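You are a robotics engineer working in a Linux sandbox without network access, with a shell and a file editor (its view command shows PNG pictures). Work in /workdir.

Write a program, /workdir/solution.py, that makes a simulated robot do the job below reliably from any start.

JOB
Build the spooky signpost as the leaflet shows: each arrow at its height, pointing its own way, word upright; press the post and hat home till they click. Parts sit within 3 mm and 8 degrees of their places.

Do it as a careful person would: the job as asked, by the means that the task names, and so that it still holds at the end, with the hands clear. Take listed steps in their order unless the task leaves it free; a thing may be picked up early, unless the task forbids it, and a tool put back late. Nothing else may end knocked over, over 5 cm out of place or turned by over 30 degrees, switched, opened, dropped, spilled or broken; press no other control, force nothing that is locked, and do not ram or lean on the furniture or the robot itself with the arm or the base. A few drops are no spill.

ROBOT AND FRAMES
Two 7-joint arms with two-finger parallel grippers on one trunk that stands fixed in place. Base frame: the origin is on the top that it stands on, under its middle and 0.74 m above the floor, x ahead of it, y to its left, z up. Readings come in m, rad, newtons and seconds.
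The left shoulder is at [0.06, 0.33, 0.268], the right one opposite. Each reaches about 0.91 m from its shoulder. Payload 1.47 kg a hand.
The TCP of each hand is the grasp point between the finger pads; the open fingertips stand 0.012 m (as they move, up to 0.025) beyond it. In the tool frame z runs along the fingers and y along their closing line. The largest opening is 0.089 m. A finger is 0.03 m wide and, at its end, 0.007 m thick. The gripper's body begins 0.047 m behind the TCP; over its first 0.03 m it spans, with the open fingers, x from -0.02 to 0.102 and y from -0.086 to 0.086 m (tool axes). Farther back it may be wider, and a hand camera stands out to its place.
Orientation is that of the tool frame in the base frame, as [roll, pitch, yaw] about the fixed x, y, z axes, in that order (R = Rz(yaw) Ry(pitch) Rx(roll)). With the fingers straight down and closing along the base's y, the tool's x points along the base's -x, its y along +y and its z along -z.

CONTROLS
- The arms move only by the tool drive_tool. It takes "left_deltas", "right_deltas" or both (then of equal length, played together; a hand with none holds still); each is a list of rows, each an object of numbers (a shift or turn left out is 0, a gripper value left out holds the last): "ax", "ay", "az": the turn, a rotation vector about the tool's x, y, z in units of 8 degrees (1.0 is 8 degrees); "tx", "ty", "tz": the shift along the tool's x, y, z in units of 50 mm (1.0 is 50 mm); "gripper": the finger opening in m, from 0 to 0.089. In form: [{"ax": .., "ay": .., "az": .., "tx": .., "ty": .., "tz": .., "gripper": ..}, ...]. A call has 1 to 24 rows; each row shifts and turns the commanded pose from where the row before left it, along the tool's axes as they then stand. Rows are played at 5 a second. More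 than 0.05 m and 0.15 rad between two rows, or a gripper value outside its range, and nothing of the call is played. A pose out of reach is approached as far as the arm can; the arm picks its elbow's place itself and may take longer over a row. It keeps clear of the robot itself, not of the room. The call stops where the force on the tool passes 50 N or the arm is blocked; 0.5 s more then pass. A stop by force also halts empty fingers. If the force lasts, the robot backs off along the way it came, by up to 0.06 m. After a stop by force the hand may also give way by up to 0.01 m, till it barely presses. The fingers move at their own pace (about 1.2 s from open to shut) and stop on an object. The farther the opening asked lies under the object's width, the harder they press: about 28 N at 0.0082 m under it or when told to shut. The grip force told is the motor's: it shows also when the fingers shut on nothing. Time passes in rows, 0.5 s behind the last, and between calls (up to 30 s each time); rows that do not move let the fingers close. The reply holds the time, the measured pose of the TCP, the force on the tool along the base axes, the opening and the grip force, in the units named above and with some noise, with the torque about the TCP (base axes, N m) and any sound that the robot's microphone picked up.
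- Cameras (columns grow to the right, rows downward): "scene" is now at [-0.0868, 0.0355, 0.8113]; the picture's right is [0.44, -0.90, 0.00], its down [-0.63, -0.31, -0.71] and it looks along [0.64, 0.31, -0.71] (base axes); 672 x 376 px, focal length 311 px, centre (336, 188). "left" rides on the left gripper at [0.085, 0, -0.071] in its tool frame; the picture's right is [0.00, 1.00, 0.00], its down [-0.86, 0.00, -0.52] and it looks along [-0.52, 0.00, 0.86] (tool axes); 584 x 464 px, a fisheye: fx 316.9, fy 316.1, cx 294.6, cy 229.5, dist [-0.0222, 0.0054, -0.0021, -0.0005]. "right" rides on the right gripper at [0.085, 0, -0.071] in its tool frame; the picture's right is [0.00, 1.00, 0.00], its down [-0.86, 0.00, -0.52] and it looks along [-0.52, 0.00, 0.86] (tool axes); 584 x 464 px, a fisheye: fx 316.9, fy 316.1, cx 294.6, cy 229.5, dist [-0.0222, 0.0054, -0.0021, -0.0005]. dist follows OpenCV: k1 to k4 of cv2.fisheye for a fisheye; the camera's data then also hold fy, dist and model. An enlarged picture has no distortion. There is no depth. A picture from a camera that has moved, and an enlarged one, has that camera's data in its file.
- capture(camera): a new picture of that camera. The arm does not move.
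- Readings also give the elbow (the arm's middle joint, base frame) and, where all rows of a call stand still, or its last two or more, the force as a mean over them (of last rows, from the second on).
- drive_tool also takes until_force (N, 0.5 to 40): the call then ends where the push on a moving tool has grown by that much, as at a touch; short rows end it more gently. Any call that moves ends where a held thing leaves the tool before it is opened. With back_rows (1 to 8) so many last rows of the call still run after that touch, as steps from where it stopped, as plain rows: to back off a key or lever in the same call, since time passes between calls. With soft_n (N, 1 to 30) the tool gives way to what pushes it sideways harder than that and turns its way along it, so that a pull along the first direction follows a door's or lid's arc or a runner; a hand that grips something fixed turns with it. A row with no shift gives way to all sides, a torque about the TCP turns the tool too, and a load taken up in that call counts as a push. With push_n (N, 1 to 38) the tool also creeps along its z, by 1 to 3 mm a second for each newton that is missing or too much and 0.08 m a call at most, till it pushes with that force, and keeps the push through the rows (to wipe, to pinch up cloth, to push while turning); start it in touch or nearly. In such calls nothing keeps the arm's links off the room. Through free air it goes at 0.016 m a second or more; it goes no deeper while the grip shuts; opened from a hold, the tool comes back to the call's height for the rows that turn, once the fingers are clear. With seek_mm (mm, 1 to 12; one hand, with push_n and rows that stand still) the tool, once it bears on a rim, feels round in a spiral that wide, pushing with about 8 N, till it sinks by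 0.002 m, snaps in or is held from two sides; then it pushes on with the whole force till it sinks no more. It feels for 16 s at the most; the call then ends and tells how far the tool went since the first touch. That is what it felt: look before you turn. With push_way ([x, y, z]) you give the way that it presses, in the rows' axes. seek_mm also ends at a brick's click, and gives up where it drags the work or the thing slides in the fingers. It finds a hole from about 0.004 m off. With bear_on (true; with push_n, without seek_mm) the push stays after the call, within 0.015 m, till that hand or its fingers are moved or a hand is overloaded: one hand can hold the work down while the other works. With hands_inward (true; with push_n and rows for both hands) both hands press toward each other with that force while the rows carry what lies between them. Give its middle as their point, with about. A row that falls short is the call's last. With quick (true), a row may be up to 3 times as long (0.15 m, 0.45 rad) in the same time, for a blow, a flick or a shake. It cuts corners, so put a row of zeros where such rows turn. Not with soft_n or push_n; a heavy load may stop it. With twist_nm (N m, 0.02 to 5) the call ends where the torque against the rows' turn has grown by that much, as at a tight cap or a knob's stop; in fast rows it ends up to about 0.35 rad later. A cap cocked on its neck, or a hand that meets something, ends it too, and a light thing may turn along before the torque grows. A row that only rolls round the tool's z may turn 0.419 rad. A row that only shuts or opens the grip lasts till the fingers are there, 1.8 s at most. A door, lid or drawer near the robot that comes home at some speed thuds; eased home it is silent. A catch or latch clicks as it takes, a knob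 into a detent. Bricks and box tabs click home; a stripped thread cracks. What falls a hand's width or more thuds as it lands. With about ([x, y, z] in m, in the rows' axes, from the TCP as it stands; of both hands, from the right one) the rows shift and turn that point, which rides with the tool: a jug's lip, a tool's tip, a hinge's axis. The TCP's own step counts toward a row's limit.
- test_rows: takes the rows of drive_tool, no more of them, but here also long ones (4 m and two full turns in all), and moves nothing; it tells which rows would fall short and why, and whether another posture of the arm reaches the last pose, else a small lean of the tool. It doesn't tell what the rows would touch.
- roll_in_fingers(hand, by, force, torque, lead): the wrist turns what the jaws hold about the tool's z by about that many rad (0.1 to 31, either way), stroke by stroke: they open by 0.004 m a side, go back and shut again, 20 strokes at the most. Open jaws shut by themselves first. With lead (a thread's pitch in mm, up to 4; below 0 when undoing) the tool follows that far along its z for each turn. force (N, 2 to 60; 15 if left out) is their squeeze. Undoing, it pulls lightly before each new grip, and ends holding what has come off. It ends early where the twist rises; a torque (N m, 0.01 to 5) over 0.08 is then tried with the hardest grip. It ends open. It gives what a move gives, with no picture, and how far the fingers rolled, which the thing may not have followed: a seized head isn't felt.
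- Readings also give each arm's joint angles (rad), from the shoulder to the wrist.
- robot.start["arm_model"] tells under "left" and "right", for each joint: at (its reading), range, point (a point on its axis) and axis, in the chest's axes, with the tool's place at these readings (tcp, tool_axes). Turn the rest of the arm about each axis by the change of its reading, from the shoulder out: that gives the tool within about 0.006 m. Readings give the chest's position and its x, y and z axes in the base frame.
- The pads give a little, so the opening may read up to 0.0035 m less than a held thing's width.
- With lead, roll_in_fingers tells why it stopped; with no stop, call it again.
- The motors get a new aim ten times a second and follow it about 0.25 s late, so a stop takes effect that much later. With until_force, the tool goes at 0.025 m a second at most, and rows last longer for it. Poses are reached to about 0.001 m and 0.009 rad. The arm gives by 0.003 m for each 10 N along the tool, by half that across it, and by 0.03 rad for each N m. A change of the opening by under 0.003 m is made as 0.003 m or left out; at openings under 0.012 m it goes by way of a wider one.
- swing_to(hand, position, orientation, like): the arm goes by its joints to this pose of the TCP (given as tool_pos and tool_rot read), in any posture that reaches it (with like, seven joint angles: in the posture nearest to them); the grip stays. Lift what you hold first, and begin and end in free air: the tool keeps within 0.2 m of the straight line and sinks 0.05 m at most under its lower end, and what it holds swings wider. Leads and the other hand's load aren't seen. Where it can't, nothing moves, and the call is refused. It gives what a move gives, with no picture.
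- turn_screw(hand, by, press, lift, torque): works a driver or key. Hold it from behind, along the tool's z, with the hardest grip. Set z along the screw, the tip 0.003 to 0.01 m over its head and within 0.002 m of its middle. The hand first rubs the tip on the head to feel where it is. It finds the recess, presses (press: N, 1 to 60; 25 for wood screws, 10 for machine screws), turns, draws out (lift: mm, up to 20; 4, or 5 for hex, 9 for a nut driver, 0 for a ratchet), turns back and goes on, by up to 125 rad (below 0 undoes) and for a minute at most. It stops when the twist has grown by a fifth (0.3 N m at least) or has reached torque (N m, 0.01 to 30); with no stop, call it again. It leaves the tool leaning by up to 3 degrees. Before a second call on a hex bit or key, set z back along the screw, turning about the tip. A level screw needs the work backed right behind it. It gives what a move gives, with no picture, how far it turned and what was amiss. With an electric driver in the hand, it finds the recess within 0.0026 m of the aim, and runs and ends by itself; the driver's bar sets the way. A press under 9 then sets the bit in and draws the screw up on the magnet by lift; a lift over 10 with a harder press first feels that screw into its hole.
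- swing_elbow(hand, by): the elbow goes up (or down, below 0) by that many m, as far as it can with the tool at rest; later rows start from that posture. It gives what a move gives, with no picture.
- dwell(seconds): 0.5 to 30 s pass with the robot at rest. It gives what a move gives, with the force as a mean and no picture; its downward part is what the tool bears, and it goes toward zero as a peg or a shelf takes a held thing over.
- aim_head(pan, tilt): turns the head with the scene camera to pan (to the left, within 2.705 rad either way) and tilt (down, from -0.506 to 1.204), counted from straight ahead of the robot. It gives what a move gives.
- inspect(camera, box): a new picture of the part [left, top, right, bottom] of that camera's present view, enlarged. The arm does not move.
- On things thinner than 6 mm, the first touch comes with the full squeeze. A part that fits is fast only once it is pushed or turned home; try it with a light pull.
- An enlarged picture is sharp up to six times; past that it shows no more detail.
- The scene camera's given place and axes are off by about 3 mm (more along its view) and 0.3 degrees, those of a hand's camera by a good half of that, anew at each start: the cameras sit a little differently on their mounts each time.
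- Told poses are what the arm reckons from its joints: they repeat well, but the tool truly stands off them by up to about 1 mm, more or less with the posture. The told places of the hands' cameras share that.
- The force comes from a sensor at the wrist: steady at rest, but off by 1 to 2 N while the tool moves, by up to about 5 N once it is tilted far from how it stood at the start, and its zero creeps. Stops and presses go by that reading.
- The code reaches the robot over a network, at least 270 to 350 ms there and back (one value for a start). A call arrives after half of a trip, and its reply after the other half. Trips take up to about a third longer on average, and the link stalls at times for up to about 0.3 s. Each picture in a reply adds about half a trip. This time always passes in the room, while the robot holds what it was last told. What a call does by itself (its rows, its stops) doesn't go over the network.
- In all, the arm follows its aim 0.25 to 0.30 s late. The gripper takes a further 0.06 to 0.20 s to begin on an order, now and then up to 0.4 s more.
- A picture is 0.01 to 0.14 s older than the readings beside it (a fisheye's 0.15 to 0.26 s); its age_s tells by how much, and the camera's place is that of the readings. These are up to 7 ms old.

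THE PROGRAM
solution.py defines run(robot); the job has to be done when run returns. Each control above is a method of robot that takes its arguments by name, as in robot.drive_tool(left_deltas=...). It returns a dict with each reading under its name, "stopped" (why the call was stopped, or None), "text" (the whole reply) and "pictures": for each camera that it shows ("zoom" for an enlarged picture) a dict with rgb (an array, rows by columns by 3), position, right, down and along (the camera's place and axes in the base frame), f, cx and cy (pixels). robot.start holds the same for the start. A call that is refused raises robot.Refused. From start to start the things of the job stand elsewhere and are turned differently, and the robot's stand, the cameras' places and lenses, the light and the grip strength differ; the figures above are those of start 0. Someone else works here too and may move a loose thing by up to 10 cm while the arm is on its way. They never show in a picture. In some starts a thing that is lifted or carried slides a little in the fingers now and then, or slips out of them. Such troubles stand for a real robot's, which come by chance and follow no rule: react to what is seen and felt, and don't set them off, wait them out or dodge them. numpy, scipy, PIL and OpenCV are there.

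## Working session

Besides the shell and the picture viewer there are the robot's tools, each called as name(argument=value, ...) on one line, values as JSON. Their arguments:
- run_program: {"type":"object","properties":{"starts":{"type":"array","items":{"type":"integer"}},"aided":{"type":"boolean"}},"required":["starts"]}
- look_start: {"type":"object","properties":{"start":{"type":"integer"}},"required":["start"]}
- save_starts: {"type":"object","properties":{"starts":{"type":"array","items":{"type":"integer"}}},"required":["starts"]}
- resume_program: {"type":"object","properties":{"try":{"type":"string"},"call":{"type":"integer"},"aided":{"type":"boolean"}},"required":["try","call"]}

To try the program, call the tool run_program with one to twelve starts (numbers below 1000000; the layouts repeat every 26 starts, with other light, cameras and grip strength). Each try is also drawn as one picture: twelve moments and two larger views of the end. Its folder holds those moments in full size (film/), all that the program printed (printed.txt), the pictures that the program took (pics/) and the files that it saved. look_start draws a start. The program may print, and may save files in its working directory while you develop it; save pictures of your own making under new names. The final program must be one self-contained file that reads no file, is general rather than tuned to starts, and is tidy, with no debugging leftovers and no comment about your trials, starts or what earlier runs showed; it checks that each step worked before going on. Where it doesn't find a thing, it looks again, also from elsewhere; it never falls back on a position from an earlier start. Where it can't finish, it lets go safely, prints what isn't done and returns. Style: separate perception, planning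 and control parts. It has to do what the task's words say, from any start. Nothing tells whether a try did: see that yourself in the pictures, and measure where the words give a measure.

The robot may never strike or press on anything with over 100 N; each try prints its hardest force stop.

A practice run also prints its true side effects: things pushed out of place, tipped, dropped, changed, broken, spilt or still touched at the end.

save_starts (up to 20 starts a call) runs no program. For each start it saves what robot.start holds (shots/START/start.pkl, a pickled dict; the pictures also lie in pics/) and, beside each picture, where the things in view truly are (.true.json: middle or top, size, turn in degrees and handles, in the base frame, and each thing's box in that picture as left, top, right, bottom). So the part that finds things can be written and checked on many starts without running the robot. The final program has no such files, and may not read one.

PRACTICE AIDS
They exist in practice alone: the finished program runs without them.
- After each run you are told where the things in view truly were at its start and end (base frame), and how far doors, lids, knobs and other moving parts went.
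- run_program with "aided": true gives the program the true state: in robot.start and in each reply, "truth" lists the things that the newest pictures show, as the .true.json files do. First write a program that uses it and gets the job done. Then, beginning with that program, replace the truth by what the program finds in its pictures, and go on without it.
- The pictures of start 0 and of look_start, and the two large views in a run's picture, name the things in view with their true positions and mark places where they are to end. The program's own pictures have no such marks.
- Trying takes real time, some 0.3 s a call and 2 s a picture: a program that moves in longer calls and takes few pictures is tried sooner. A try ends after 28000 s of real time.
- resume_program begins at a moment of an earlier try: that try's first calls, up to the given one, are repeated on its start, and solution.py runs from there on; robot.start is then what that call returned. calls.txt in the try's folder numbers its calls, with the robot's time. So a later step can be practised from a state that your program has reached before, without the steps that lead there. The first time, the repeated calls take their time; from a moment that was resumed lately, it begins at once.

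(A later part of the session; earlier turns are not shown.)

```bash
cd /workdir && cat build.sh && wc -l src/*.py && cat src/10_head.py src/20_kit.py
```

```text
#!/bin/bash
cd /workdir; cat src/*.py > sol.py; cp sol.py solution.py
if [ -n "$1" ]; then cat "$@" >> solution.py; fi
  199 src/10_head.py
  229 src/20_kit.py
  228 src/30_camera.py
  231 src/40_survey.py
  193 src/50_space.py
  246 src/60_grips.py
  165 src/70_control.py
  337 src/80_job.py
 1828 total
"""Builds the spooky signpost with the left arm.

Parts of this file:
  geometry     poses and shapes
  the kit      the parts' dimensions and the leaflet's steps
  perception   finds parts in the hand camera's pictures and fits their shapes to the edges
  planning     reach, clearances, grips and paths
  control      moves, guarded moves and the gripper
  the job      fetches, fits and checks one part after the other

Poses are 4 x 4 matrices in the base frame and lengths are metres, but shapes are written in millimetres.
"""
import contextlib
import functools
import itertools
import math
import re
from dataclasses import dataclass

import cv2
import numpy as np
from scipy.spatial import cKDTree
from scipy.spatial.transform import Rotation

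MM = 0.001
DEG = math.pi / 180
X, Y, Z = np.eye(3)


# ======================================================================================== geometry

def pose(position=(0, 0, 0), turn=(0, 0, 0)):
    """The pose with this position and this rotation vector."""
    result = np.eye(4)
    result[:3, :3] = Rotation.from_rotvec(turn).as_matrix()
    result[:3, 3] = position
    return result


def frame(position, x_axis, z_axis):
    """The pose with this z axis and with its x axis as near as may be to the given one."""
    z_axis = unit(z_axis)
    y_axis = unit(np.cross(z_axis, x_axis))
    result = np.eye(4)
    result[:3] = np.column_stack([np.cross(y_axis, z_axis), y_axis, z_axis, position])
    return result


def unit(vectors):
    vectors = np.asarray(vectors, float)
    return vectors / (np.linalg.norm(vectors, axis=-1, keepdims=True) + 1e-12)


def inverse(a):
    result = np.eye(4)
    result[:3, :3] = a[:3, :3].T
    result[:3, 3] = -a[:3, :3].T @ a[:3, 3]
    return result


def apply(a, points):
    return np.asarray(points) @ a[:3, :3].T + a[:3, 3]


def shifted(a, shift):
    result = a.copy()
    result[:3, 3] += shift
    return result


def turned(a, turn, pivot):
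    """The pose turned by a rotation vector about a point, both given in the outer frame."""
    return pose(pivot, turn) @ shifted(a, -np.asarray(pivot))


def level(a, height):
    """The pose set upright at a height."""
    return frame((*a[:2, 3], height), a[:3, 0], Z)


def turn_between(a, b):
    """The rotation vector, in the axes of a, that leads from a to b."""
    return Rotation.from_matrix(a[:3, :3].T @ b[:3, :3]).as_rotvec()


def halfway(a, b):
    return shifted(a @ pose(turn=turn_between(a, b) / 2), (b - a)[:3, 3] / 2)


def swing(a, b):
    """The shortest rotation vector that takes direction a to direction b."""
    return unit(np.cross(a, b)) * angle(a, b)


def angle(a, b):
    return math.acos(np.clip(unit(a) @ unit(b), -1, 1))


def distance(a, b):
    return float(np.linalg.norm(a[:3, 3] - b[:3, 3]))


def dot(a, b):
    return np.sum(a * b, -1)


def wrap(turn):
    return (turn + math.pi) % (2 * math.pi) - math.pi


def boxy(*sections, at=(0, 0)):
    """A skin through rectangles, each given as (half length, half width, height)."""
    corners = ((1, 1), (-1, 1), (-1, -1), (1, -1))
    return np.array([[(at[0] + i * a, at[1] + j * b, z) for i, j in corners] for a, b, z in sections], float)


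def square(*profile, at=(0, 0)):
    """A skin through squares, each given as (half side, height)."""
    return boxy(*[(half, half, z) for half, z in profile], at=at)


def rounded(*profile, at=(0, 0), sides=32, grooves=0.0):
    """A skin through circles, each given as (radius, height), with eight grooves so deep a share of the radius."""
    turns = np.arange(sides) * 2 * math.pi / sides
    circle = np.column_stack([np.cos(turns), np.sin(turns)]) * (1 - grooves * (1 - np.abs(np.sin(4 * turns))))[:, None]
    return np.array([np.column_stack([at + radius * circle, np.full(sides, z)]) for radius, z in profile])


def plate(corners, half_thickness):
    """The skin of an upright plate with these (x, z) corners, listed clockwise."""
    corners = np.array(corners, float)
    middle = np.tile(corners.mean(0), (len(corners), 1))
    layers = ((middle, -1), (corners, -1), (corners, 1), (middle, 1))
    return np.array([[(x, side * half_thickness, z) for x, z in layer] for layer, side in layers])


class Shape:
    """A solid made of skins, with points along its edges (for vision) and on its faces (for clearances).

    A skin runs from the bottom outward, upward and inward; where it ends as it began, it is a ring.
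    rough tells by how much the real thing may differ from the skins.
    """

    def __init__(self, *skins, edge_step=0.8, face_step=2.5, rough=0.3, round_=False):
        self.rough, self.round = rough * MM, round_
        quads, normals, rows = [], [], []
        for skin in skins:
            ahead = np.roll(skin, -1, 1)
            quad = np.stack([skin[:-1], ahead[:-1], ahead[1:], skin[1:]], 2)
            normal = unit(np.cross(quad[:, :, 2] - quad[:, :, 0], quad[:, :, 3] - quad[:, :, 1]))
            quads.append(quad.reshape(-1, 4, 3))
            normals.append(normal.reshape(-1, 3))
            joined = [(other.min((0, 1)) - 0.1, other.max((0, 1)) + 0.1) for other in skins if other is not skin]
            rows += [row for row in self._edges(skin, normal, edge_step)
                     if not any(np.all((low < row[0] / MM) & (row[0] / MM < high)) for low, high in joined)]
        self.quads, self.normals = np.concatenate(quads) * MM, np.concatenate(normals)
        self.edge_points, self.edge_ways, self.left_normals, self.right_normals = np.array(rows).transpose(1, 0, 2)
        self.creased = np.sum(self.left_normals * self.right_normals, 1) < math.cos(50 * DEG)
        self.cloud = self._cover(face_step * MM)
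        self.low, self.high = self.cloud.min(0), self.cloud.max(0)
        self.middle = (self.low + self.high) / 2
        self.long = np.max(self.high - self.low) > 0.08

    @staticmethod
    def _edges(skin, normal, step):
        """Rows of (point, direction, the normals of the two faces) along a skin's edges."""
        for i, j in np.ndindex(normal.shape[:2]):
            edges = [(skin[i + 1, j], normal[i, j - 1])]
            if i > 0 or np.allclose(skin[0], skin[-1]):
                edges.append((skin[i, (j + 1) % skin.shape[1]], normal[i - 1, j]))
            for end, beside in edges:
                if normal[i, j] @ beside < 0.9999:
                    way = end - skin[i, j]
                    count = max(1, round(np.linalg.norm(way) / step))
                    for k in range(count):
                        yield (skin[i, j] + way * (k + 0.5) / count) * MM, unit(way), normal[i, j], beside

    def _cover(self, step):
        points = []
        for a, b, c, d in self.quads:
            across = np.linspace(0, 1, 2 + int(max(np.linalg.norm(b - a), np.linalg.norm(c - d)) / step))
            along = np.linspace(0, 1, 2 + int(np.linalg.norm(d - a) / step))
            s, t = (grid.reshape(-1, 1) for grid in np.meshgrid(across, along))
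            points.append((a + (b - a) * s) * (1 - t) + (d + (c - d) * s) * t)
        points = np.concatenate(points)
        _, kept = np.unique(np.round(points / (step / 2)), axis=0, return_index=True)
        return points[kept]


class Group(Shape):
    """Several (shape, pose) things as one shape in the base frame; middle is the point that matters most."""

    def __init__(self, things, middle):
        self.rough, self.round, self.middle = 0.6 * MM, False, middle
        for name in ('quads', 'edge_points', 'cloud'):
            setattr(self, name, np.concatenate([apply(place, getattr(shape, name)) for shape, place in things]))
        for name in ('normals', 'edge_ways', 'left_normals', 'right_normals'):
            setattr(self, name, np.concatenate([getattr(shape, name) @ place[:3, :3].T for shape, place in things]))
        self.creased = np.concatenate([shape.creased for shape, _ in things])


# ========================================================================================= the kit

# The board's frame lies on the table under the base's place on the mat, with y toward the leaflet and the wall behind it.
MAT_TOP, BASE_TOP = 6 * MM, 28 * MM
MAT_LOW, MAT_HIGH = np.array([-230, -200]) * MM, np.array([230, 320]) * MM
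WALL = 0.55
HOLDER = pose(np.array([-120, 75, 6]) * MM)
FITTINGS = (np.concatenate([boxy((0, 0, 7), (210, 1.5, 7), at=(0, 124)), boxy((210, 1.5, 271), (0, 0, 271), at=(0, 263))]),
            square((12.5, 6), (12.5, 22), (6.4, 22), (6.4, 6), at=(-120, 75)))

BOARD_FITTINGS = Shape(*FITTINGS, edge_step=50, face_step=6)
BOARD = Shape(boxy((0, 0, 0), (230, 260, 0), (230, 260, 6), (0, 0, 6), at=(0, 60)), *FITTINGS,
              edge_step=4, face_step=50, rough=2)
PEG_SKIN = rounded((3, 21.8), (3, 28.1), (2, 28.8), (0, 28.8), at=(38, -24), sides=16)
PEG = Shape(PEG_SKIN)
BASE = Shape(boxy((0, 0, 0), (66, 49, 0), (66, 49, 21.8), (6.3, 6.3, 21.8), (6.3, 6.3, 8), (0, 0, 8)), PEG_SKIN, face_step=5)
POST = Shape(square((0, 0), (6, 0), (6, 50), (11, 50), (11, 57.7), (6, 57.7), (6, 173), (3.5, 178), (0, 178)))
ARROW = Shape(square((6.4, 0), (11.85, 0), (11.85, 20), (6.4, 20), (6.4, 0)),
              plate([(11.85, 0), (11.85, 20), (67.8, 20), (79.7, 10.2), (79.7, 9.8), (67.8, 0)], 2.4))
RING = Shape(rounded((9.55, 0), (12.9, 0), (13.5, 0.45), (13.5, 9.55), (12.9, 10), (9.55, 10), (8.95, 9.55),
                     (8.95, 0.45), (9.55, 0)), round_=True)
HAT = Shape(rounded((0, 12), (8.75, 12), (8.75, 0), (23, 0), (23, 1.35), (12.95, 1.35), (12.95, 12.8), (1, 52), (0, 52)),
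            rough=0.4, round_=True)
PUMPKIN = Shape(rounded((0, 8), (3.4, 8), (3.4, 0), (10.2, 0), (12.4, 2.5), (13.65, 6), (13.9, 10), (12.95, 14),
                        (10.7, 17.5), (6.1, 20.1), (2.6, 19.7), (2, 22.5), (2.1, 24.7), (0, 24.7),
                        sides=48, grooves=0.055), rough=0.6)


@dataclass
class Pinch:
    """Where a part can be gripped, in millimetres: the middle and half sizes of what the pads touch."""
    middle: tuple
    half_size: tuple
    axis: np.ndarray
    width: float
    cost: float = 0.0


@dataclass(eq=False)
class Kind:
    """How a part is handled.

    symmetry    how many turns about its axis leave it the same
    rests       the turns in which it can lie on a level top, upright first
    layovers    (turn, cost) in which it may be put down to be taken anew; a small tilt rights itself
    """
    shape: Shape
    symmetry: int
    pinches: list
    rests: list
    layovers: list

    @property
    def spins(self):
        return tipped(*np.arange(self.symmetry) * 360 / self.symmetry, axis=Z)

    def headings(self, rest):
        """Turns about the vertical that between them cover the looks of a way of resting."""
        return np.arange(0, 360 / self.symmetry if rest[2, 2] > 0.99 else 360, 15) * DEG


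def tipped(*degrees, axis=Y):
    return [pose(turn=axis * amount * DEG) for amount in degrees]


def near_upright(*degrees):
    return [(turn, amount / 8) for amount in (0, *degrees) for turn in tipped(*{amount, -amount})]


BASES = Kind(BASE, 1, [], tipped(0), [])
POSTS = Kind(POST, 4, [Pinch((0, 0, z), (6, 0, 12), Y, 12, cost) for z, cost in ((160, 0), (125, 1), (85, 2))],
             tipped(0, 92.3, 84.3), [(turn, 0) for turn in tipped(90, -90)])
ARROWS = Kind(ARROW, 1,
              [Pinch((0, 0, 10), (11, 0, 9), Y, 23.7), Pinch((0, 0, 10), (11, 11, 0), Z, 20, 1),
               *(Pinch((x, 0, 10), (10, 0, 9), Y, 4.8, cost) for x, cost in ((34, 0.8), (46, 0.9), (58, 1.1))),
               *(Pinch((x, 0, 10), (10, 2, 0), Z, 20, 1.5) for x in (34, 52))],
              tipped(0, -90) + [pose(turn=Y * 7.9 * DEG) @ side for side in tipped(90, axis=X)],
              near_upright() + [(pose(turn=-Y * 90 * DEG), 6)])
RINGS = Kind(RING, 24, [Pinch((0, 0, 5), (0, 0, 4.5), Y, 27)], tipped(0, 90), near_upright(20, 40))
HATS = Kind(HAT, 24, [Pinch((0, 0, 8), (0, 0, 4.5), Y, 25.9)], tipped(0, 113), near_upright(15, 30, 45))
PUMPKINS = Kind(PUMPKIN, 8, [Pinch((0, 0, 9), (5, 0, 3), Y, 26.7)], tipped(0, 85, 150), near_upright(15, 30, 55, 85))


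@dataclass(eq=False)
class Part:
    """A part of the kit.

    seat        where it is to end, in the frame of the base
    entry       how far above its seat it first meets what it goes on or into
    pose        where it was last seen
    """
    name: str
    kind: Kind
    colour: str
    seat: np.ndarray
    entry: float
    clicks: bool = False
    pose: np.ndarray = None
    done: bool = False

    @property
    def shape(self):
        return self.kind.shape

    @property
    def on_post(self):
        return self.seat[2, 3] > BASE_TOP

    def misfit(self, goal):
        """How far the part is from a pose, and by what angle."""
        turn = angle(self.pose[:3, 2], goal[:3, 2])
        if self.kind.symmetry == 1:
            turn = np.linalg.norm(turn_between(self.pose, goal))
        return distance(self.pose, goal), turn


POST_FOOT, POST_TOP = 8 * MM, 186 * MM


def leaflet_steps():
    """The parts in the leaflet's order. The base's x runs to the right of its name, its y away from it."""
    def on_post(name, kind, colour, height, pointing=0, clicks=False):
        return Part(name, kind, colour, pose(Z * height * MM, Z * pointing * DEG), POST_TOP - height * MM, clicks)

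    return [Part('post', POSTS, 'brown', pose(Z * POST_FOOT), 14 * MM, clicks=True),
            Part('pumpkin', PUMPKINS, 'white', pose(np.array([38, -24, 22]) * MM), 7 * MM),
            on_post('green arrow', ARROWS, 'green', 66, pointing=180),
            on_post('first ring', RINGS, 'tan', 86),
            on_post('purple arrow', ARROWS, 'purple', 96, pointing=-90),
            on_post('second ring', RINGS, 'tan', 116),
            on_post('orange arrow', ARROWS, 'orange', 126, pointing=0),
            on_post('third ring', RINGS, 'tan', 146),
            on_post('yellow arrow', ARROWS, 'yellow', 156, pointing=90),
            on_post('hat', HATS, 'black', 176, clicks=True)]


class Scene:
    """What is known of the things on the table."""

    def __init__(self):
        self.board = self.base = None
        self.parts = leaflet_steps()
        self.post = self.parts[0]

    def things(self, without=None):
        """(shape, pose) of everything whose place is known."""
        known = [(BOARD_FITTINGS, self.board), (BASE, self.base)] + [(p.shape, p.pose) for p in self.parts if p is not without]
        return [(shape, place) for shape, place in known if place is not None]

    def others(self):
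        """The same without the signpost."""
        return [(BOARD_FITTINGS, self.board)] + [(p.shape, p.pose) for p in self.parts if not p.done and p.pose is not None]

    def goal(self, part):
        """Where the part is to end; what goes onto the post follows the post."""
        if part.on_post:
            return self.post.pose @ shifted(part.seat, -Z * POST_FOOT)
        return self.base @ part.seat

    def lift(self, part):
        """How far a part has to go straight up to come free of the holder or of the way to its seat."""
        sockets = ((self.board @ HOLDER, 16 * MM), (self.goal(part), part.entry))
        return 10 * MM + max([0] + [socket[2, 3] + depth - part.pose[2, 3] for socket, depth in sockets
                                    if np.linalg.norm((part.pose - socket)[:2, 3]) < 8 * MM])

    def signpost(self):
        """(shape, pose) of the base and of what has been fitted."""
        return [(BASE, self.base)] + [(part.shape, part.pose) for part in self.parts if part.done]

    def move_signpost(self, motion):
        self.base = motion @ self.base
        for part in self.parts:
            if part.done:
                part.pose = motion @ part.pose

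    def ground(self, points, border=0.0):
        """The height of the table, the mat or the base under these points."""
        height = np.zeros(np.shape(points)[:-1])
        for place, low, high, top in ((self.board, MAT_LOW, MAT_HIGH, MAT_TOP),
                                      (self.base, BASE.low[:2], BASE.high[:2], BASE_TOP)):
            if place is not None:
                local = apply(inverse(place), points)[..., :2]
                height[np.all((local > low - border) & (local < high + border), -1)] = top
        return height

    def resting(self, shape, turn, spot):
        """The pose of a shape that lies turned like this, with its middle over a spot."""
        place = shifted(turn, np.r_[spot[:2], 0] - apply(turn, shape.middle))
        points = apply(place, shape.cloud)
        ground = np.minimum(self.ground(points), max(MAT_TOP, self.ground(apply(place, shape.middle))))
        return shifted(place, Z * np.max(ground - points[:, 2]))

    def leanings(self, shape, place):
        """Poses in which a shape that lies across the mat's edge leans over it."""
        points = apply(place, shape.cloud)
        off = self.ground(points) < MAT_TOP
        if not 0.1 < off.mean() < 1:
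            return []
        outward = points[off].mean(0) - points[~off].mean(0)
        steepest = min(28 * DEG, 22 * MM / np.ptp(points @ unit(outward * (1, 1, 0))))
        middle = apply(place, shape.middle)
        return [self.resting(shape, turned(place, unit(np.cross(Z, outward)) * steepest * share, middle), middle)
                for share in (0.3, 0.55, 0.8, 1)]


def fingertip(opening):
    """How far the fingertips stand beyond the TCP."""
    return -30.3 * MM + math.sqrt((55 * MM) ** 2 - (opening / 2 - 8.5 * MM) ** 2)


WIDE_OPEN = 0.089
BOXES_IN_VIEW = 11


@functools.lru_cache(maxsize=64)
def hand_boxes(opening):
    """The hand as boxes (low corner, high corner) in the tool frame; the camera sees the first BOXES_IN_VIEW."""
    y, tip = opening / 2 / MM, fingertip(opening) / MM
    finger = [((-16, y, tip - 40), (16, y + 7.5, tip - 2.5)),
              ((-13.5, y, tip - 3), (13.5, y + 7.5, tip)),
              ((-9, y + 7, tip - 45), (9, y + 14, tip - 9)),
              ((-14, y + 2, -52), (14, y + 18, tip - 40)),
              ((-9, y + 14, -82), (9, 56 + 0.72 * y, tip - 46))]
    mirrored = [((x0, -y1, z0), (x1, -y0, z1)) for (x0, y0, z0), (x1, y1, z1) in finger]
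    body = [((-25, -53, -85), (30, 53, -48)), ((-33, -52, -148), (37, 52, -85)), ((-56, -17, -123), (-30, 17, -84)),
            ((72, -15, -106), (109, 15, -66)), ((36, -6, -130), (80, 6, -90)), ((-39, -39, -180), (39, 54, -148))]
    return np.array(finger + mirrored + body) * MM
```

```bash
cd /workdir && cat src/30_camera.py src/40_survey.py
```

```text
# ====================================================================================== perception

class Picture:
    """A picture with its camera's pose (x right, y down, z along the view) and the hand as it stood."""

    def __init__(self, rgb, camera, lens, tool=None, opening=0.0):
        self.rgb, self.camera, self.lens, self.tool, self.opening = rgb, camera, lens, tool, opening
        self._slopes, self._fields = None, {}

    @property
    def eye(self):
        return self.camera[:3, 3]

    def project(self, points):
        local = apply(inverse(self.camera), points)
        flat = local[..., :2] / np.maximum(local[..., 2:], 1e-4)
        if 'dist' in self.lens:
            radius = np.linalg.norm(flat, axis=-1, keepdims=True) + 1e-12
            off_axis = np.arctan(radius)
            flat = flat / radius * off_axis * np.polyval([*self.lens['dist'][::-1], 1], off_axis ** 2)
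        return flat * (self.lens['f'], self.lens.get('fy', self.lens['f'])) + (self.lens['cx'], self.lens['cy'])

    def on_plane(self, pixel, point, normal=Z):
        """Where the ray through a pixel of an undistorted picture meets a plane."""
        flat = (np.asarray(pixel, float) - (self.lens['cx'], self.lens['cy'])) / self.lens['f']
        ray = self.camera[:3, :3] @ (*flat, 1)
        return self.eye + ray * ((point - self.eye) @ normal) / (ray @ normal)

    def scale(self, point):
        """Pixels to the metre at a point."""
        return self.lens['f'] / max(apply(inverse(self.camera), point)[2], 0.02)

    def inside(self, pixels, border=3):
        height, width = self.rgb.shape[:2]
        return np.all((pixels >= border) & (pixels < (width - border, height - border)), -1)

    def slopes(self):
        """Each colour's slope to the right and downward, in units of the picture's grain."""
        if self._slopes is None:
            tone = cv2.GaussianBlur(np.sqrt(self.rgb.astype(np.float32) + 6), (0, 0), 1.1)
            right, down = cv2.Sobel(tone, -1, 1, 0) / 8, cv2.Sobel(tone, -1, 0, 1) / 8
            size = np.sqrt(np.sum(right ** 2 + down ** 2, 2))
            grain = max(np.percentile(size[size > 0], 35), 0.012)
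            self._slopes = right / grain, down / grain
        return self._slopes

    def edge_field(self, blur):
        """Strength times cosine and sine of twice the edges' direction, spread over so many pixels."""
        if blur not in self._fields:
            right, down = self.slopes()
            xx, yy, xy = np.sum(right * right, 2), np.sum(down * down, 2), np.sum(right * down, 2)
            weight = 1 / (xx + yy + 36)
            self._fields[blur] = [cv2.GaussianBlur(part * weight, (0, 0), blur) for part in (xx - yy, 2 * xy)]
        return self._fields[blur]


@dataclass
class Fit:
    """A part's pose as fitted, with the share of its edges that the pictures confirm."""
    pose: np.ndarray
    score: float = 0.0


def sample(image, pixels):
    pixels = np.asarray(pixels, np.float32)
    return cv2.remap(image, pixels[..., 0], pixels[..., 1], cv2.INTER_LINEAR, borderMode=cv2.BORDER_REPLICATE)


def behind_shape(points, eye, shape, place):
    """Which points the shape hides from the eye."""
    back = inverse(place)
    points, eye = apply(back, points), apply(back, eye)
    quads = shape.quads[np.sum(shape.normals * (eye - shape.quads[:, 0]), 1) > 0] - eye
    normals = np.cross(quads[:, 2] - quads[:, 0], quads[:, 3] - quads[:, 1])
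    fences = np.cross(quads, np.roll(quads, -1, 1))
    rays = points - eye
    within = np.all((rays @ fences.reshape(-1, 3).T).reshape(len(rays), -1, 4) <= 1e-14, 2)
    share = np.sum(normals * quads[:, 0], 1) / np.minimum(rays @ normals.T, -1e-15)
    return np.any(within & (share < 1 - 0.4 * MM / np.linalg.norm(rays, axis=1, keepdims=True)), 1)


def behind_hand(points, picture):
    """Which points the fingers or the gripper's body hide."""
    if picture.tool is None:
        return np.zeros(len(points), bool)
    back = inverse(picture.tool)
    eye = apply(back, picture.eye)
    rays = (apply(back, points) - eye)[:, None] + 1e-12
    boxes = hand_boxes(picture.opening)[:BOXES_IN_VIEW]
    first, second = (boxes[:, 0] - 0.6 * MM - eye) / rays, (boxes[:, 1] + 0.6 * MM - eye) / rays
    enter, leave = np.minimum(first, second).max(2), np.maximum(first, second).min(2)
    return np.any((enter < leave) & (enter > 0) & (enter < 1), 1)


def visible(points, picture, things):
    """Which points the picture shows, with the hand and these (shape, pose) things in the way."""
    shown = picture.inside(picture.project(points)) & ~behind_hand(points, picture)
    for shape, place in things:
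        if shown.any():
            shown[shown] = ~behind_shape(points[shown], picture.eye, shape, place)
    return shown


def outline(picture, shape, place, others=(), most=260):
    """Points (in the shape's frame) on the edges that the picture should show, their pixels and their normals."""
    toward = apply(inverse(place), picture.eye) - shape.edge_points
    left, right = np.sum(toward * shape.left_normals, 1) > 0, np.sum(toward * shape.right_normals, 1) > 0
    chosen = np.flatnonzero((left != right) | (left & right & shape.creased))
    chosen = chosen[picture.inside(picture.project(apply(place, shape.edge_points[chosen])))]
    if len(chosen) > most:
        chosen = chosen[np.linspace(0, len(chosen) - 1, most).astype(int)]
    chosen = chosen[visible(apply(place, shape.edge_points[chosen]), picture, [(shape, place), *others])]
    points = shape.edge_points[chosen]
    pixels = picture.project(apply(place, points))
    way = picture.project(apply(place, points + shape.edge_ways[chosen] * MM)) - pixels
    clear = np.linalg.norm(way, axis=1) > 0.3 * MM * picture.scale(apply(place, shape.middle))
    return points[clear], pixels[clear], unit(way[clear, ::-1] * (1, -1))


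def find_edges(picture, pixels, normals, span):
    """For each pixel, how far along its normal the likeliest edge lies, and how clear (0 to 1) it is."""
    steps = np.arange(-math.ceil(span) - 1, math.ceil(span) + 1.1, 0.5 if span < 8 else 1.0)
    line = pixels[:, None] + steps[:, None] * normals[:, None]
    sideways = (normals[:, ::-1] * (1, -1))[:, None]
    right, down = (sum(sample(slope, line + k * sideways) for k in (-2, 0, 2)) / 3 for slope in picture.slopes())
    across = np.linalg.norm(right * normals[:, None, :1] + down * normals[:, None, 1:], axis=2)
    along = np.linalg.norm(right * sideways[..., :1] + down * sideways[..., 1:], axis=2)
    before, size, after = across[:, :-2], across[:, 1:-1], across[:, 2:]
    peaks = (size >= before) & (size > after) & (size > 1.5 * along[:, 1:-1])
    best = np.argmax(peaks * size ** 2 / (size ** 2 + 25) * size ** 0.25 * np.exp(-(steps[1:-1] / span) ** 2), 1)
    before, size, after, peak = (a[np.arange(len(best)), best] for a in (before, size, after, peaks))
    nudge = np.clip((before - after) / np.minimum(2 * (before - 2 * size + after), -1e-9), -0.5, 0.5)
    return steps[1:-1][best] + nudge * (steps[1] - steps[0]), peak * size ** 4 / (size ** 4 + 2.5 ** 4)


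def edge_terms(picture, shape, place, others, span):
    """A function of (part's pose, camera's pose) that gives the weighted misfits to the edges found."""
    points, pixels, normals = outline(picture, shape, place, others)
    if len(points) == 0:
        return lambda part, camera: np.zeros(0), np.zeros(0)
    offsets, clearness = find_edges(picture, pixels, normals, span)
    found = pixels + offsets[:, None] * normals

    def misfit(part, camera):
        return np.sum((picture.project(apply(picture.camera @ inverse(camera) @ part, points)) - found) * normals, 1)
    return misfit, clearness


def robust_step(misfit, weights, loose, centre, span):
    """The parameters that best cancel the misfits; outliers count little, and a prior draws them to centre."""
    count = len(loose)
    base = misfit(np.zeros(count))
    slopes = np.column_stack([(misfit(np.eye(count)[k] * 1e-5) - base) / 1e-5 for k in range(count)])
    prior, step = np.diag(1 / np.square(loose)), np.zeros(count)
    for width in (span, span / 2, span / 3, span / 4):
        left = base + slopes @ step
        width = max(width, 0.6)
        trust = weights / (1 + (left / width) ** 2) ** 2 / (2 * width) ** 2
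        step = np.linalg.solve(slopes.T @ (slopes * trust[:, None]) + prior, prior @ centre - slopes.T @ (base * trust))
    return step


def nudged(place, pivot, step):
    return shifted(turned(place, step[3:6], pivot), step[:3])


def agreement(pictures, shape, place, others=()):
    """The share of the shape's edges that the pictures show where they should be."""
    hits = []
    for picture in pictures:
        _, pixels, normals = outline(picture, shape, place, others)
        if len(pixels):
            allowed = max(1.2, shape.rough * picture.scale(apply(place, shape.middle)))
            offsets, clearness = find_edges(picture, pixels, normals, 1.5 * allowed)
            hits += list(clearness * np.exp(-(offsets / allowed) ** 4))
    return float(np.sum(hits) / max(len(hits), 30))


def refine(pictures, shape, place, loose, others=(), spans=(7, 5, 3.5, 2.2, 1.5, 1.5), anchor=None):
    """Moves a pose till the shape's edges lie on those in the pictures.

    loose tells how far it may stray from the anchor, along and about the base axes. Spans count in the shape's roughness.
    """
    anchor = place if anchor is None else anchor
    for span in spans:
        pivot = apply(place, shape.middle)
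        pixels = max(2.0, span * shape.rough * pictures[-1].scale(pivot))
        terms = [edge_terms(picture, shape, place, others, pixels) for picture in pictures]
        centre = np.r_[apply(anchor, shape.middle) - pivot, place[:3, :3] @ turn_between(place, anchor)]

        def misfit(step):
            moved = nudged(place, pivot, step)
            return np.concatenate([term(moved, picture.camera) for (term, _), picture in zip(terms, pictures)])
        step = robust_step(misfit, np.concatenate([weights for _, weights in terms]), loose, centre, pixels)
        if shape.round:
            step[3:] -= (step[3:] @ place[:3, 2]) * place[:3, 2]
        place = nudged(place, pivot, step)
    return Fit(place, agreement(pictures, shape, place, others))


def slide(picture, shape, place, reach, others=(), normal=Z):
    """Shifts a pose by up to reach, in the plane with this normal, to where its outline matches best."""
    _, pixels, normals = outline(picture, shape, place, others, most=120)
    if len(pixels) < 12:
        return Fit(place, -1.0)
    middle = apply(place, shape.middle)
    scale = picture.scale(middle)
    stride = blur = max(1, round(2.3 * shape.rough * scale), math.ceil(reach * scale / 85))
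    steps = np.arange(-int(reach * scale / stride), int(reach * scale / stride) + 1) * stride
    shifts = np.stack(np.meshgrid(steps, steps), -1).reshape(-1, 2)
    cosine, sine = (sample(part, pixels[:, None] + shifts) for part in picture.edge_field(blur))
    match = ((normals[:, 0] ** 2 - normals[:, 1] ** 2) @ cosine + (2 * normals[:, 0] * normals[:, 1]) @ sine)
    best = np.argmax(match)
    moved = picture.on_plane(picture.project(middle) + shifts[best], middle, normal)
    return Fit(shifted(place, moved - middle), float(match[best] / max(len(pixels), 30)))


def best_fit(fits):
    return max(fits, key=lambda fit: fit.score)


def locate(pictures, shape, guesses, reach, loose, others=(), normal=Z, tries=3):
    """The best fit that starts from one of the guessed poses, shifted by up to reach."""
    starts = sorted((slide(pictures[-1], shape, guess, reach, others, normal) for guess in guesses),
                    key=lambda fit: -fit.score)
    return best_fit(refine(pictures, shape, start.pose, loose, others) for start in starts[:tries])


def from_above(pictures, place, low, high, sharpness=1500):
    """Pictures from one viewpoint merged into one that looks straight down on a rectangle in a pose's frame.

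    Later pictures cover earlier ones and take over the first one's exposure. Sharpness is in pixels to the metre.
    """
    last = pictures[-1]
    eye = apply(inverse(place), last.eye)
    lens = {'f': sharpness * eye[2], 'cx': (eye[0] - low[0]) * sharpness, 'cy': (high[1] - eye[1]) * sharpness}
    xs, ys = np.meshgrid(np.arange(low[0], high[0], 1 / sharpness), np.arange(high[1], low[1], -1 / sharpness))
    points = apply(place, np.stack([xs, ys, np.zeros_like(xs)], -1))
    first = merged = sample(pictures[0].rgb, pictures[0].project(points)).astype(np.float32)
    for picture in pictures[1:]:
        pixels = picture.project(points)
        share = np.clip(np.minimum(pixels, np.array(picture.rgb.shape[1::-1]) - pixels).min(-1) / 25 - 0.1, 0, 1)
        if share.max() == 1:
            tile = sample(picture.rgb, pixels).astype(np.float32)
            tile *= np.median((first[share == 1] + 1) / (tile[share == 1] + 1), 0)
            merged = merged + (tile - merged) * share[..., None]
    return Picture(merged.clip(0, 255).astype(np.uint8), frame(last.eye, place[:3, 0], -Z), lens, last.tool, last.opening)


def silhouette(picture, things):
    """A mask of the pixels that these (shape, pose) things cover."""
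    mask = np.zeros(picture.rgb.shape[:2], np.uint8)
    for shape, place in things:
        for quad in picture.project(apply(place, shape.quads)):
            cv2.fillConvexPoly(mask, np.round(quad.clip(-9999, 9999)).astype(np.int32), 1)
    return mask > 0


FLAT = np.array([0.01, 0.01, 1e-4, 1e-3, 1e-3, 0.2])
LYING = np.array([0.01, 0.01, 2e-4, 0.03, 0.03, 0.2])
LEANING = np.array([0.01, 0.01, 4e-4, 0.1, 0.1, 0.2])
FREE = np.array([0.01, 0.01, 0.003, 0.2, 0.2, 0.2])


def locate_lying(pictures, scene, shape, guesses, reach, others):
    """The best fit of a part that lies flat or, at the mat's edge, aslant."""
    fit = locate(pictures, shape, guesses, reach, LYING, others, tries=4)
    leanings = scene.leanings(shape, fit.pose)
    return best_fit([fit, locate(pictures, shape, leanings, 5 * MM, LEANING, others)]) if leanings else fit


def seen_spins(kind):
    """Turns about a part's axis that may change its looks but not its fitting."""
    return tipped(0, 15, 30, axis=Z) if kind is PUMPKINS else tipped(0)


def locate_loose(picture, scene, part):
    """The best fit of a loose part near where it was last seen, in whichever way it rests."""
    kind, others = part.kind, scene.things(part)
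    fit = locate_lying([picture], scene, kind.shape, [part.pose @ spin for spin in seen_spins(kind)], 10 * MM, others)
    if fit.score > 0.65:
        return fit
    spot = apply(part.pose, kind.shape.middle)
    guesses = [scene.resting(kind.shape, pose(turn=Z * turn) @ rest, spot) for rest in kind.rests for turn in kind.headings(rest)]
    other = locate_lying([picture], scene, kind.shape, guesses, 14 * MM, others)
    return other if other.score > fit.score + 0.05 else fit


def find_board(picture):
    """The mat with its leaflet, wherever it lies under the camera."""
    below = pose(picture.eye * (1, 1, 0))
    view = from_above([picture], below, (-0.5, -0.5), (0.5, 0.5), sharpness=600)
    starts = sorted((slide(view, BOARD, below @ pose(turn=Z * turn), 0.3) for turn in np.arange(0, 360, 4) * DEG),
                    key=lambda fit: -fit.score)
    return locate([view], BOARD, [start.pose for start in starts[:8]], 0.02, FLAT * (9, 9, 1, 1, 1, 1), tries=8)


def calibrate(pictures, base, others):
    """The error of the camera's mount and the base's pose that fit pictures of the base from several sides."""
    told, error = [picture.camera for picture in pictures], np.zeros(6)
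    loose = np.r_[[2 * MM] * 3, [0.2 * DEG] * 3, FLAT]
    for span in (4, 2.5, 1.5, 1, 0.6, 0.4, 0.3, 0.3):
        pixels = max(2.0, span * MM * pictures[0].scale(base[:3, 3]))
        terms = [edge_terms(picture, BASE, base, others, pixels) for picture in pictures]

        def misfit(step):
            mount, moved = pose(*(error + step[:6]).reshape(2, 3)), nudged(base, base[:3, 3], step[6:])
            return np.concatenate([term(moved, camera @ mount) for (term, _), camera in zip(terms, told)])
        step = robust_step(misfit, np.concatenate([w for _, w in terms]), loose, np.r_[-error, np.zeros(6)], pixels)
        error, base = error + step[:6], nudged(base, base[:3, 3], step[6:])
        for picture, camera in zip(pictures, told):
            picture.camera = camera @ pose(*error.reshape(2, 3))
    return pose(*error.reshape(2, 3)), Fit(base, min(agreement([picture], BASE, base, others) for picture in pictures))


# Logarithms of red over green and of blue over green, their leeway, and the least and most brightness; the mat is 0.
COLOURS = {'green': (-0.45, -0.55, 0.3, -1.4, 0.6), 'purple': (0.4, 0.7, 0.35, -1.4, 0.6),
           'orange': (0.62, -0.55, 0.29, -1.4, 0.6), 'yellow': (0.22, -1.05, 0.35, -1.4, 0.6),
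           'tan': (0.23, -0.2, 0.16, -0.8, 1.0), 'white': (0.09, -0.02, 0.1, 0.15, 1.2),
           'black': (0.06, 0.07, 0.13, -3.0, -0.5), 'brown': (0.34, -0.24, 0.16, -2.2, -0.45),
           'moss': (-0.11, -0.19, 0.1, -1.4, -0.1)}


class Survey:
    """A picture from above in which things are found by their colour and told by their edges."""

    def __init__(self, picture, scene):
        self.picture, self.scene = picture, scene
        self.scale = picture.scale(scene.board[:3, 3])
        tone = np.log(cv2.GaussianBlur(picture.rgb.astype(np.float32), (0, 0), 0.8) + 4)
        mat = apply(scene.board, np.stack(np.meshgrid(np.linspace(-0.22, 0.22, 40), np.linspace(-0.19, 0.11, 40), MAT_TOP),
                                          -1).reshape(-1, 3))
        tone -= np.median(sample(tone, picture.project(mat[visible(mat, picture, [])])[None])[0], 0)
        self.red, self.blue, self.brightness = tone[..., 0] - tone[..., 1], tone[..., 2] - tone[..., 1], tone.mean(2)

    def likeness(self, colour):
        red, blue, leeway, darkest, brightest = COLOURS[colour]
        near = np.exp(-(((self.red - red) ** 2 + (self.blue - blue) ** 2) / leeway ** 2) ** 2)
        return (near * (self.brightness > darkest) * (self.brightness < brightest)).astype(np.float32)

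    def seeds(self, colour, shape, known):
        """The peaks and pixels of the likeliest patches of a colour that no known thing covers."""
        sizes = np.sort(shape.high - shape.low) * self.scale
        covered = cv2.dilate(silhouette(self.picture, known).astype(np.uint8), np.ones((5, 5))) > 0
        weight = self.likeness(colour) * ~covered
        if colour == 'tan':
            wall = cv2.getStructuringElement(cv2.MORPH_ELLIPSE, (int(8 * MM * self.scale) | 1,) * 2)
            weight *= np.clip(2.5 * cv2.morphologyEx(self.brightness, cv2.MORPH_TOPHAT, wall) - 0.2, 0, 1)
        smooth = cv2.GaussianBlur(weight, (0, 0), 1.5 * MM * self.scale)
        _, patches, facts, _ = cv2.connectedComponentsWithStats((smooth > 0.2).astype(np.uint8))
        weight *= (patches > 0) & (facts[patches, cv2.CC_STAT_AREA] < (3 * sizes[1] * sizes[2] if shape.long else np.inf))
        heap = cv2.GaussianBlur(weight, (0, 0), sizes[1] / 3)
        while heap.max() > 0.03:
            peak = cv2.minMaxLoc(heap)[3]
            pixels = np.argwhere(weight > 0)
            patch = patches == patches[tuple(pixels[np.argmin(np.linalg.norm(pixels - peak[::-1], axis=1))])]
            yield np.array(peak, float), np.argwhere(patch)[:, ::-1]
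            if shape.long:
                heap = cv2.GaussianBlur(np.multiply(weight, ~patch, out=weight), (0, 0), sizes[1] / 3)
            else:
                cv2.circle(heap, peak, int(0.9 * sizes[1]), 0, -1)

    def guesses(self, kind, rest, peak, pixels):
        """Poses in one way of resting that could give this patch."""
        extent = np.ptp(apply(rest, kind.shape.cloud), axis=0)
        level = Z * (MAT_TOP + extent[2] / 2)
        spot, turns = self.picture.on_plane(peak, level), kind.headings(rest)
        if extent[0] > 0.08:
            middle, sides, slope = cv2.minAreaRect(pixels.astype(np.float32))
            slope = slope * DEG + (sides[1] > sides[0]) * math.pi / 2
            spot = self.picture.on_plane(middle, level)
            way = self.picture.on_plane(np.add(middle, (math.cos(slope), math.sin(slope))), level) - spot
            turns = math.atan2(way[1], way[0]) + np.add.outer((0, 180), np.arange(-12, 13, 4)).ravel() * DEG
        return [self.scene.resting(kind.shape, pose(turn=Z * turn) @ rest, spot) for turn in turns]

    def find(self, kind, colour, known, count=1):
        """Fits of up to so many things of a kind and colour, apart from the known things."""
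        shape, likeness, fits = kind.shape, self.likeness(colour), []
        for peak, pixels in itertools.islice(self.seeds(colour, shape, known), count + 4):
            fit = best_fit(Fit(fit.pose, fit.score * (1 if rest is kind.rests[0] else 0.88)) for rest in kind.rests
                           for fit in [locate_lying([self.picture], self.scene, shape,
                                                    self.guesses(kind, rest, peak, pixels), 10 * MM, known)])
            covered = silhouette(self.picture, [(shape, fit.pose)])
            fit.score *= min(1, 2.5 * likeness[covered].sum() / max(covered.sum(), 1))
            if fit.score > 0.4:
                fits.append(fit)
            if len(distinct([fit for fit in fits if fit.score > 0.65], shape)) == count:
                break
        return distinct(fits, shape)[:count]

    def note_signpost(self):
        """Finds the base with what has been fitted to it, where it was or else by its colour."""
        scene, fittings = self.scene, [(BOARD_FITTINGS, self.scene.board)]
        if scene.base is None:
            scene.base = next((level(fit.pose, MAT_TOP) for fit in self.find(BASES, 'moss', fittings)), None)
            return
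        middle = apply(scene.base, Z * BASE_TOP)
        group = Group(scene.signpost(), middle)
        fit = locate([self.picture], group, [np.eye(4)], 10 * MM, FLAT, fittings)
        if fit.score < 0.6:
            guesses = [turned(np.eye(4), Z * turn * DEG, middle) for turn in range(-60, 61, 5)]
            fit = best_fit([fit, locate([self.picture], group, guesses, 0.12, FLAT, fittings, tries=6)])
        if fit.score > 0.45:
            scene.move_signpost(level(fit.pose, 0))

    def note_loose_parts(self):
        """Finds the parts that are still to be fitted; of like ones, the nearest to the base comes first."""
        scene = self.scene
        if scene.base is None:
            return
        known = [(BOARD_FITTINGS, scene.board), *scene.signpost()]
        loose = [part for part in scene.parts if not part.done]
        for kind, colour in dict.fromkeys((part.kind, part.colour) for part in loose):
            alike = [part for part in loose if part.colour == colour]
            fits = []
            if kind is POSTS:
                fit = locate([self.picture], POST, [scene.board @ HOLDER], 6 * MM, LYING, known)
                fits = [fit] if fit.score > 0.4 else []
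            fits = fits or self.find(kind, colour, known, len(alike))
            places = sorted((upright(fit.pose, kind) for fit in fits), key=lambda place: distance(place, scene.base))
            for part, place in itertools.zip_longest(alike, places):
                part.pose = place
            known += [(kind.shape, place) for place in places]


def upright(place, kind):
    """The pose, turned over if the part looks the same that way and would stand on its head."""
    if kind in (ARROWS, RINGS) and place[2, 2] < -0.5:
        return place @ turned(np.eye(4), X * math.pi, kind.shape.middle)
    return place


def distinct(fits, shape):
    """The fits, best first, without those that lie where a better one does."""
    kept = []
    for fit in sorted(fits, key=lambda fit: -fit.score):
        if all(np.linalg.norm(apply(fit.pose - other.pose, shape.middle)) > 15 * MM for other in kept):
            kept.append(fit)
    return kept


def in_tool_frame(picture):
    local = Picture(picture.rgb, inverse(picture.tool) @ picture.camera, picture.lens, np.eye(4), picture.opening)
    local._slopes = picture.slopes()
    return local


def locate_held(picture, shape, expected):
    """A held part's pose in the tool frame; it may have slid or turned between the pads."""
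    view = [in_tool_frame(picture)]
    firm = refine(view, shape, expected, np.array([0.5 * MM, 0.3 * MM, 0.2 * MM, 0.01, 0.01, 0.01]))
    pivot = Z * (fingertip(picture.opening) - 8 * MM)
    turns = (0, -4, 4, -8, 8) if firm.score > 0.7 else np.arange(-45, 46, 1.5 if shape.long else 5)
    guesses = [shifted(turned(expected, Y * turn * DEG, pivot), Z * depth * MM)
               for turn in turns for depth in ((0,) if firm.score > 0.7 else (0, 5))]
    slid = locate(view, shape, guesses, 10 * MM, np.array([5 * MM, 0.5 * MM, 4 * MM, 0.05, 0.2, 0.03]), tries=4)
    return slid if slid.score > firm.score + 0.04 else firm
```

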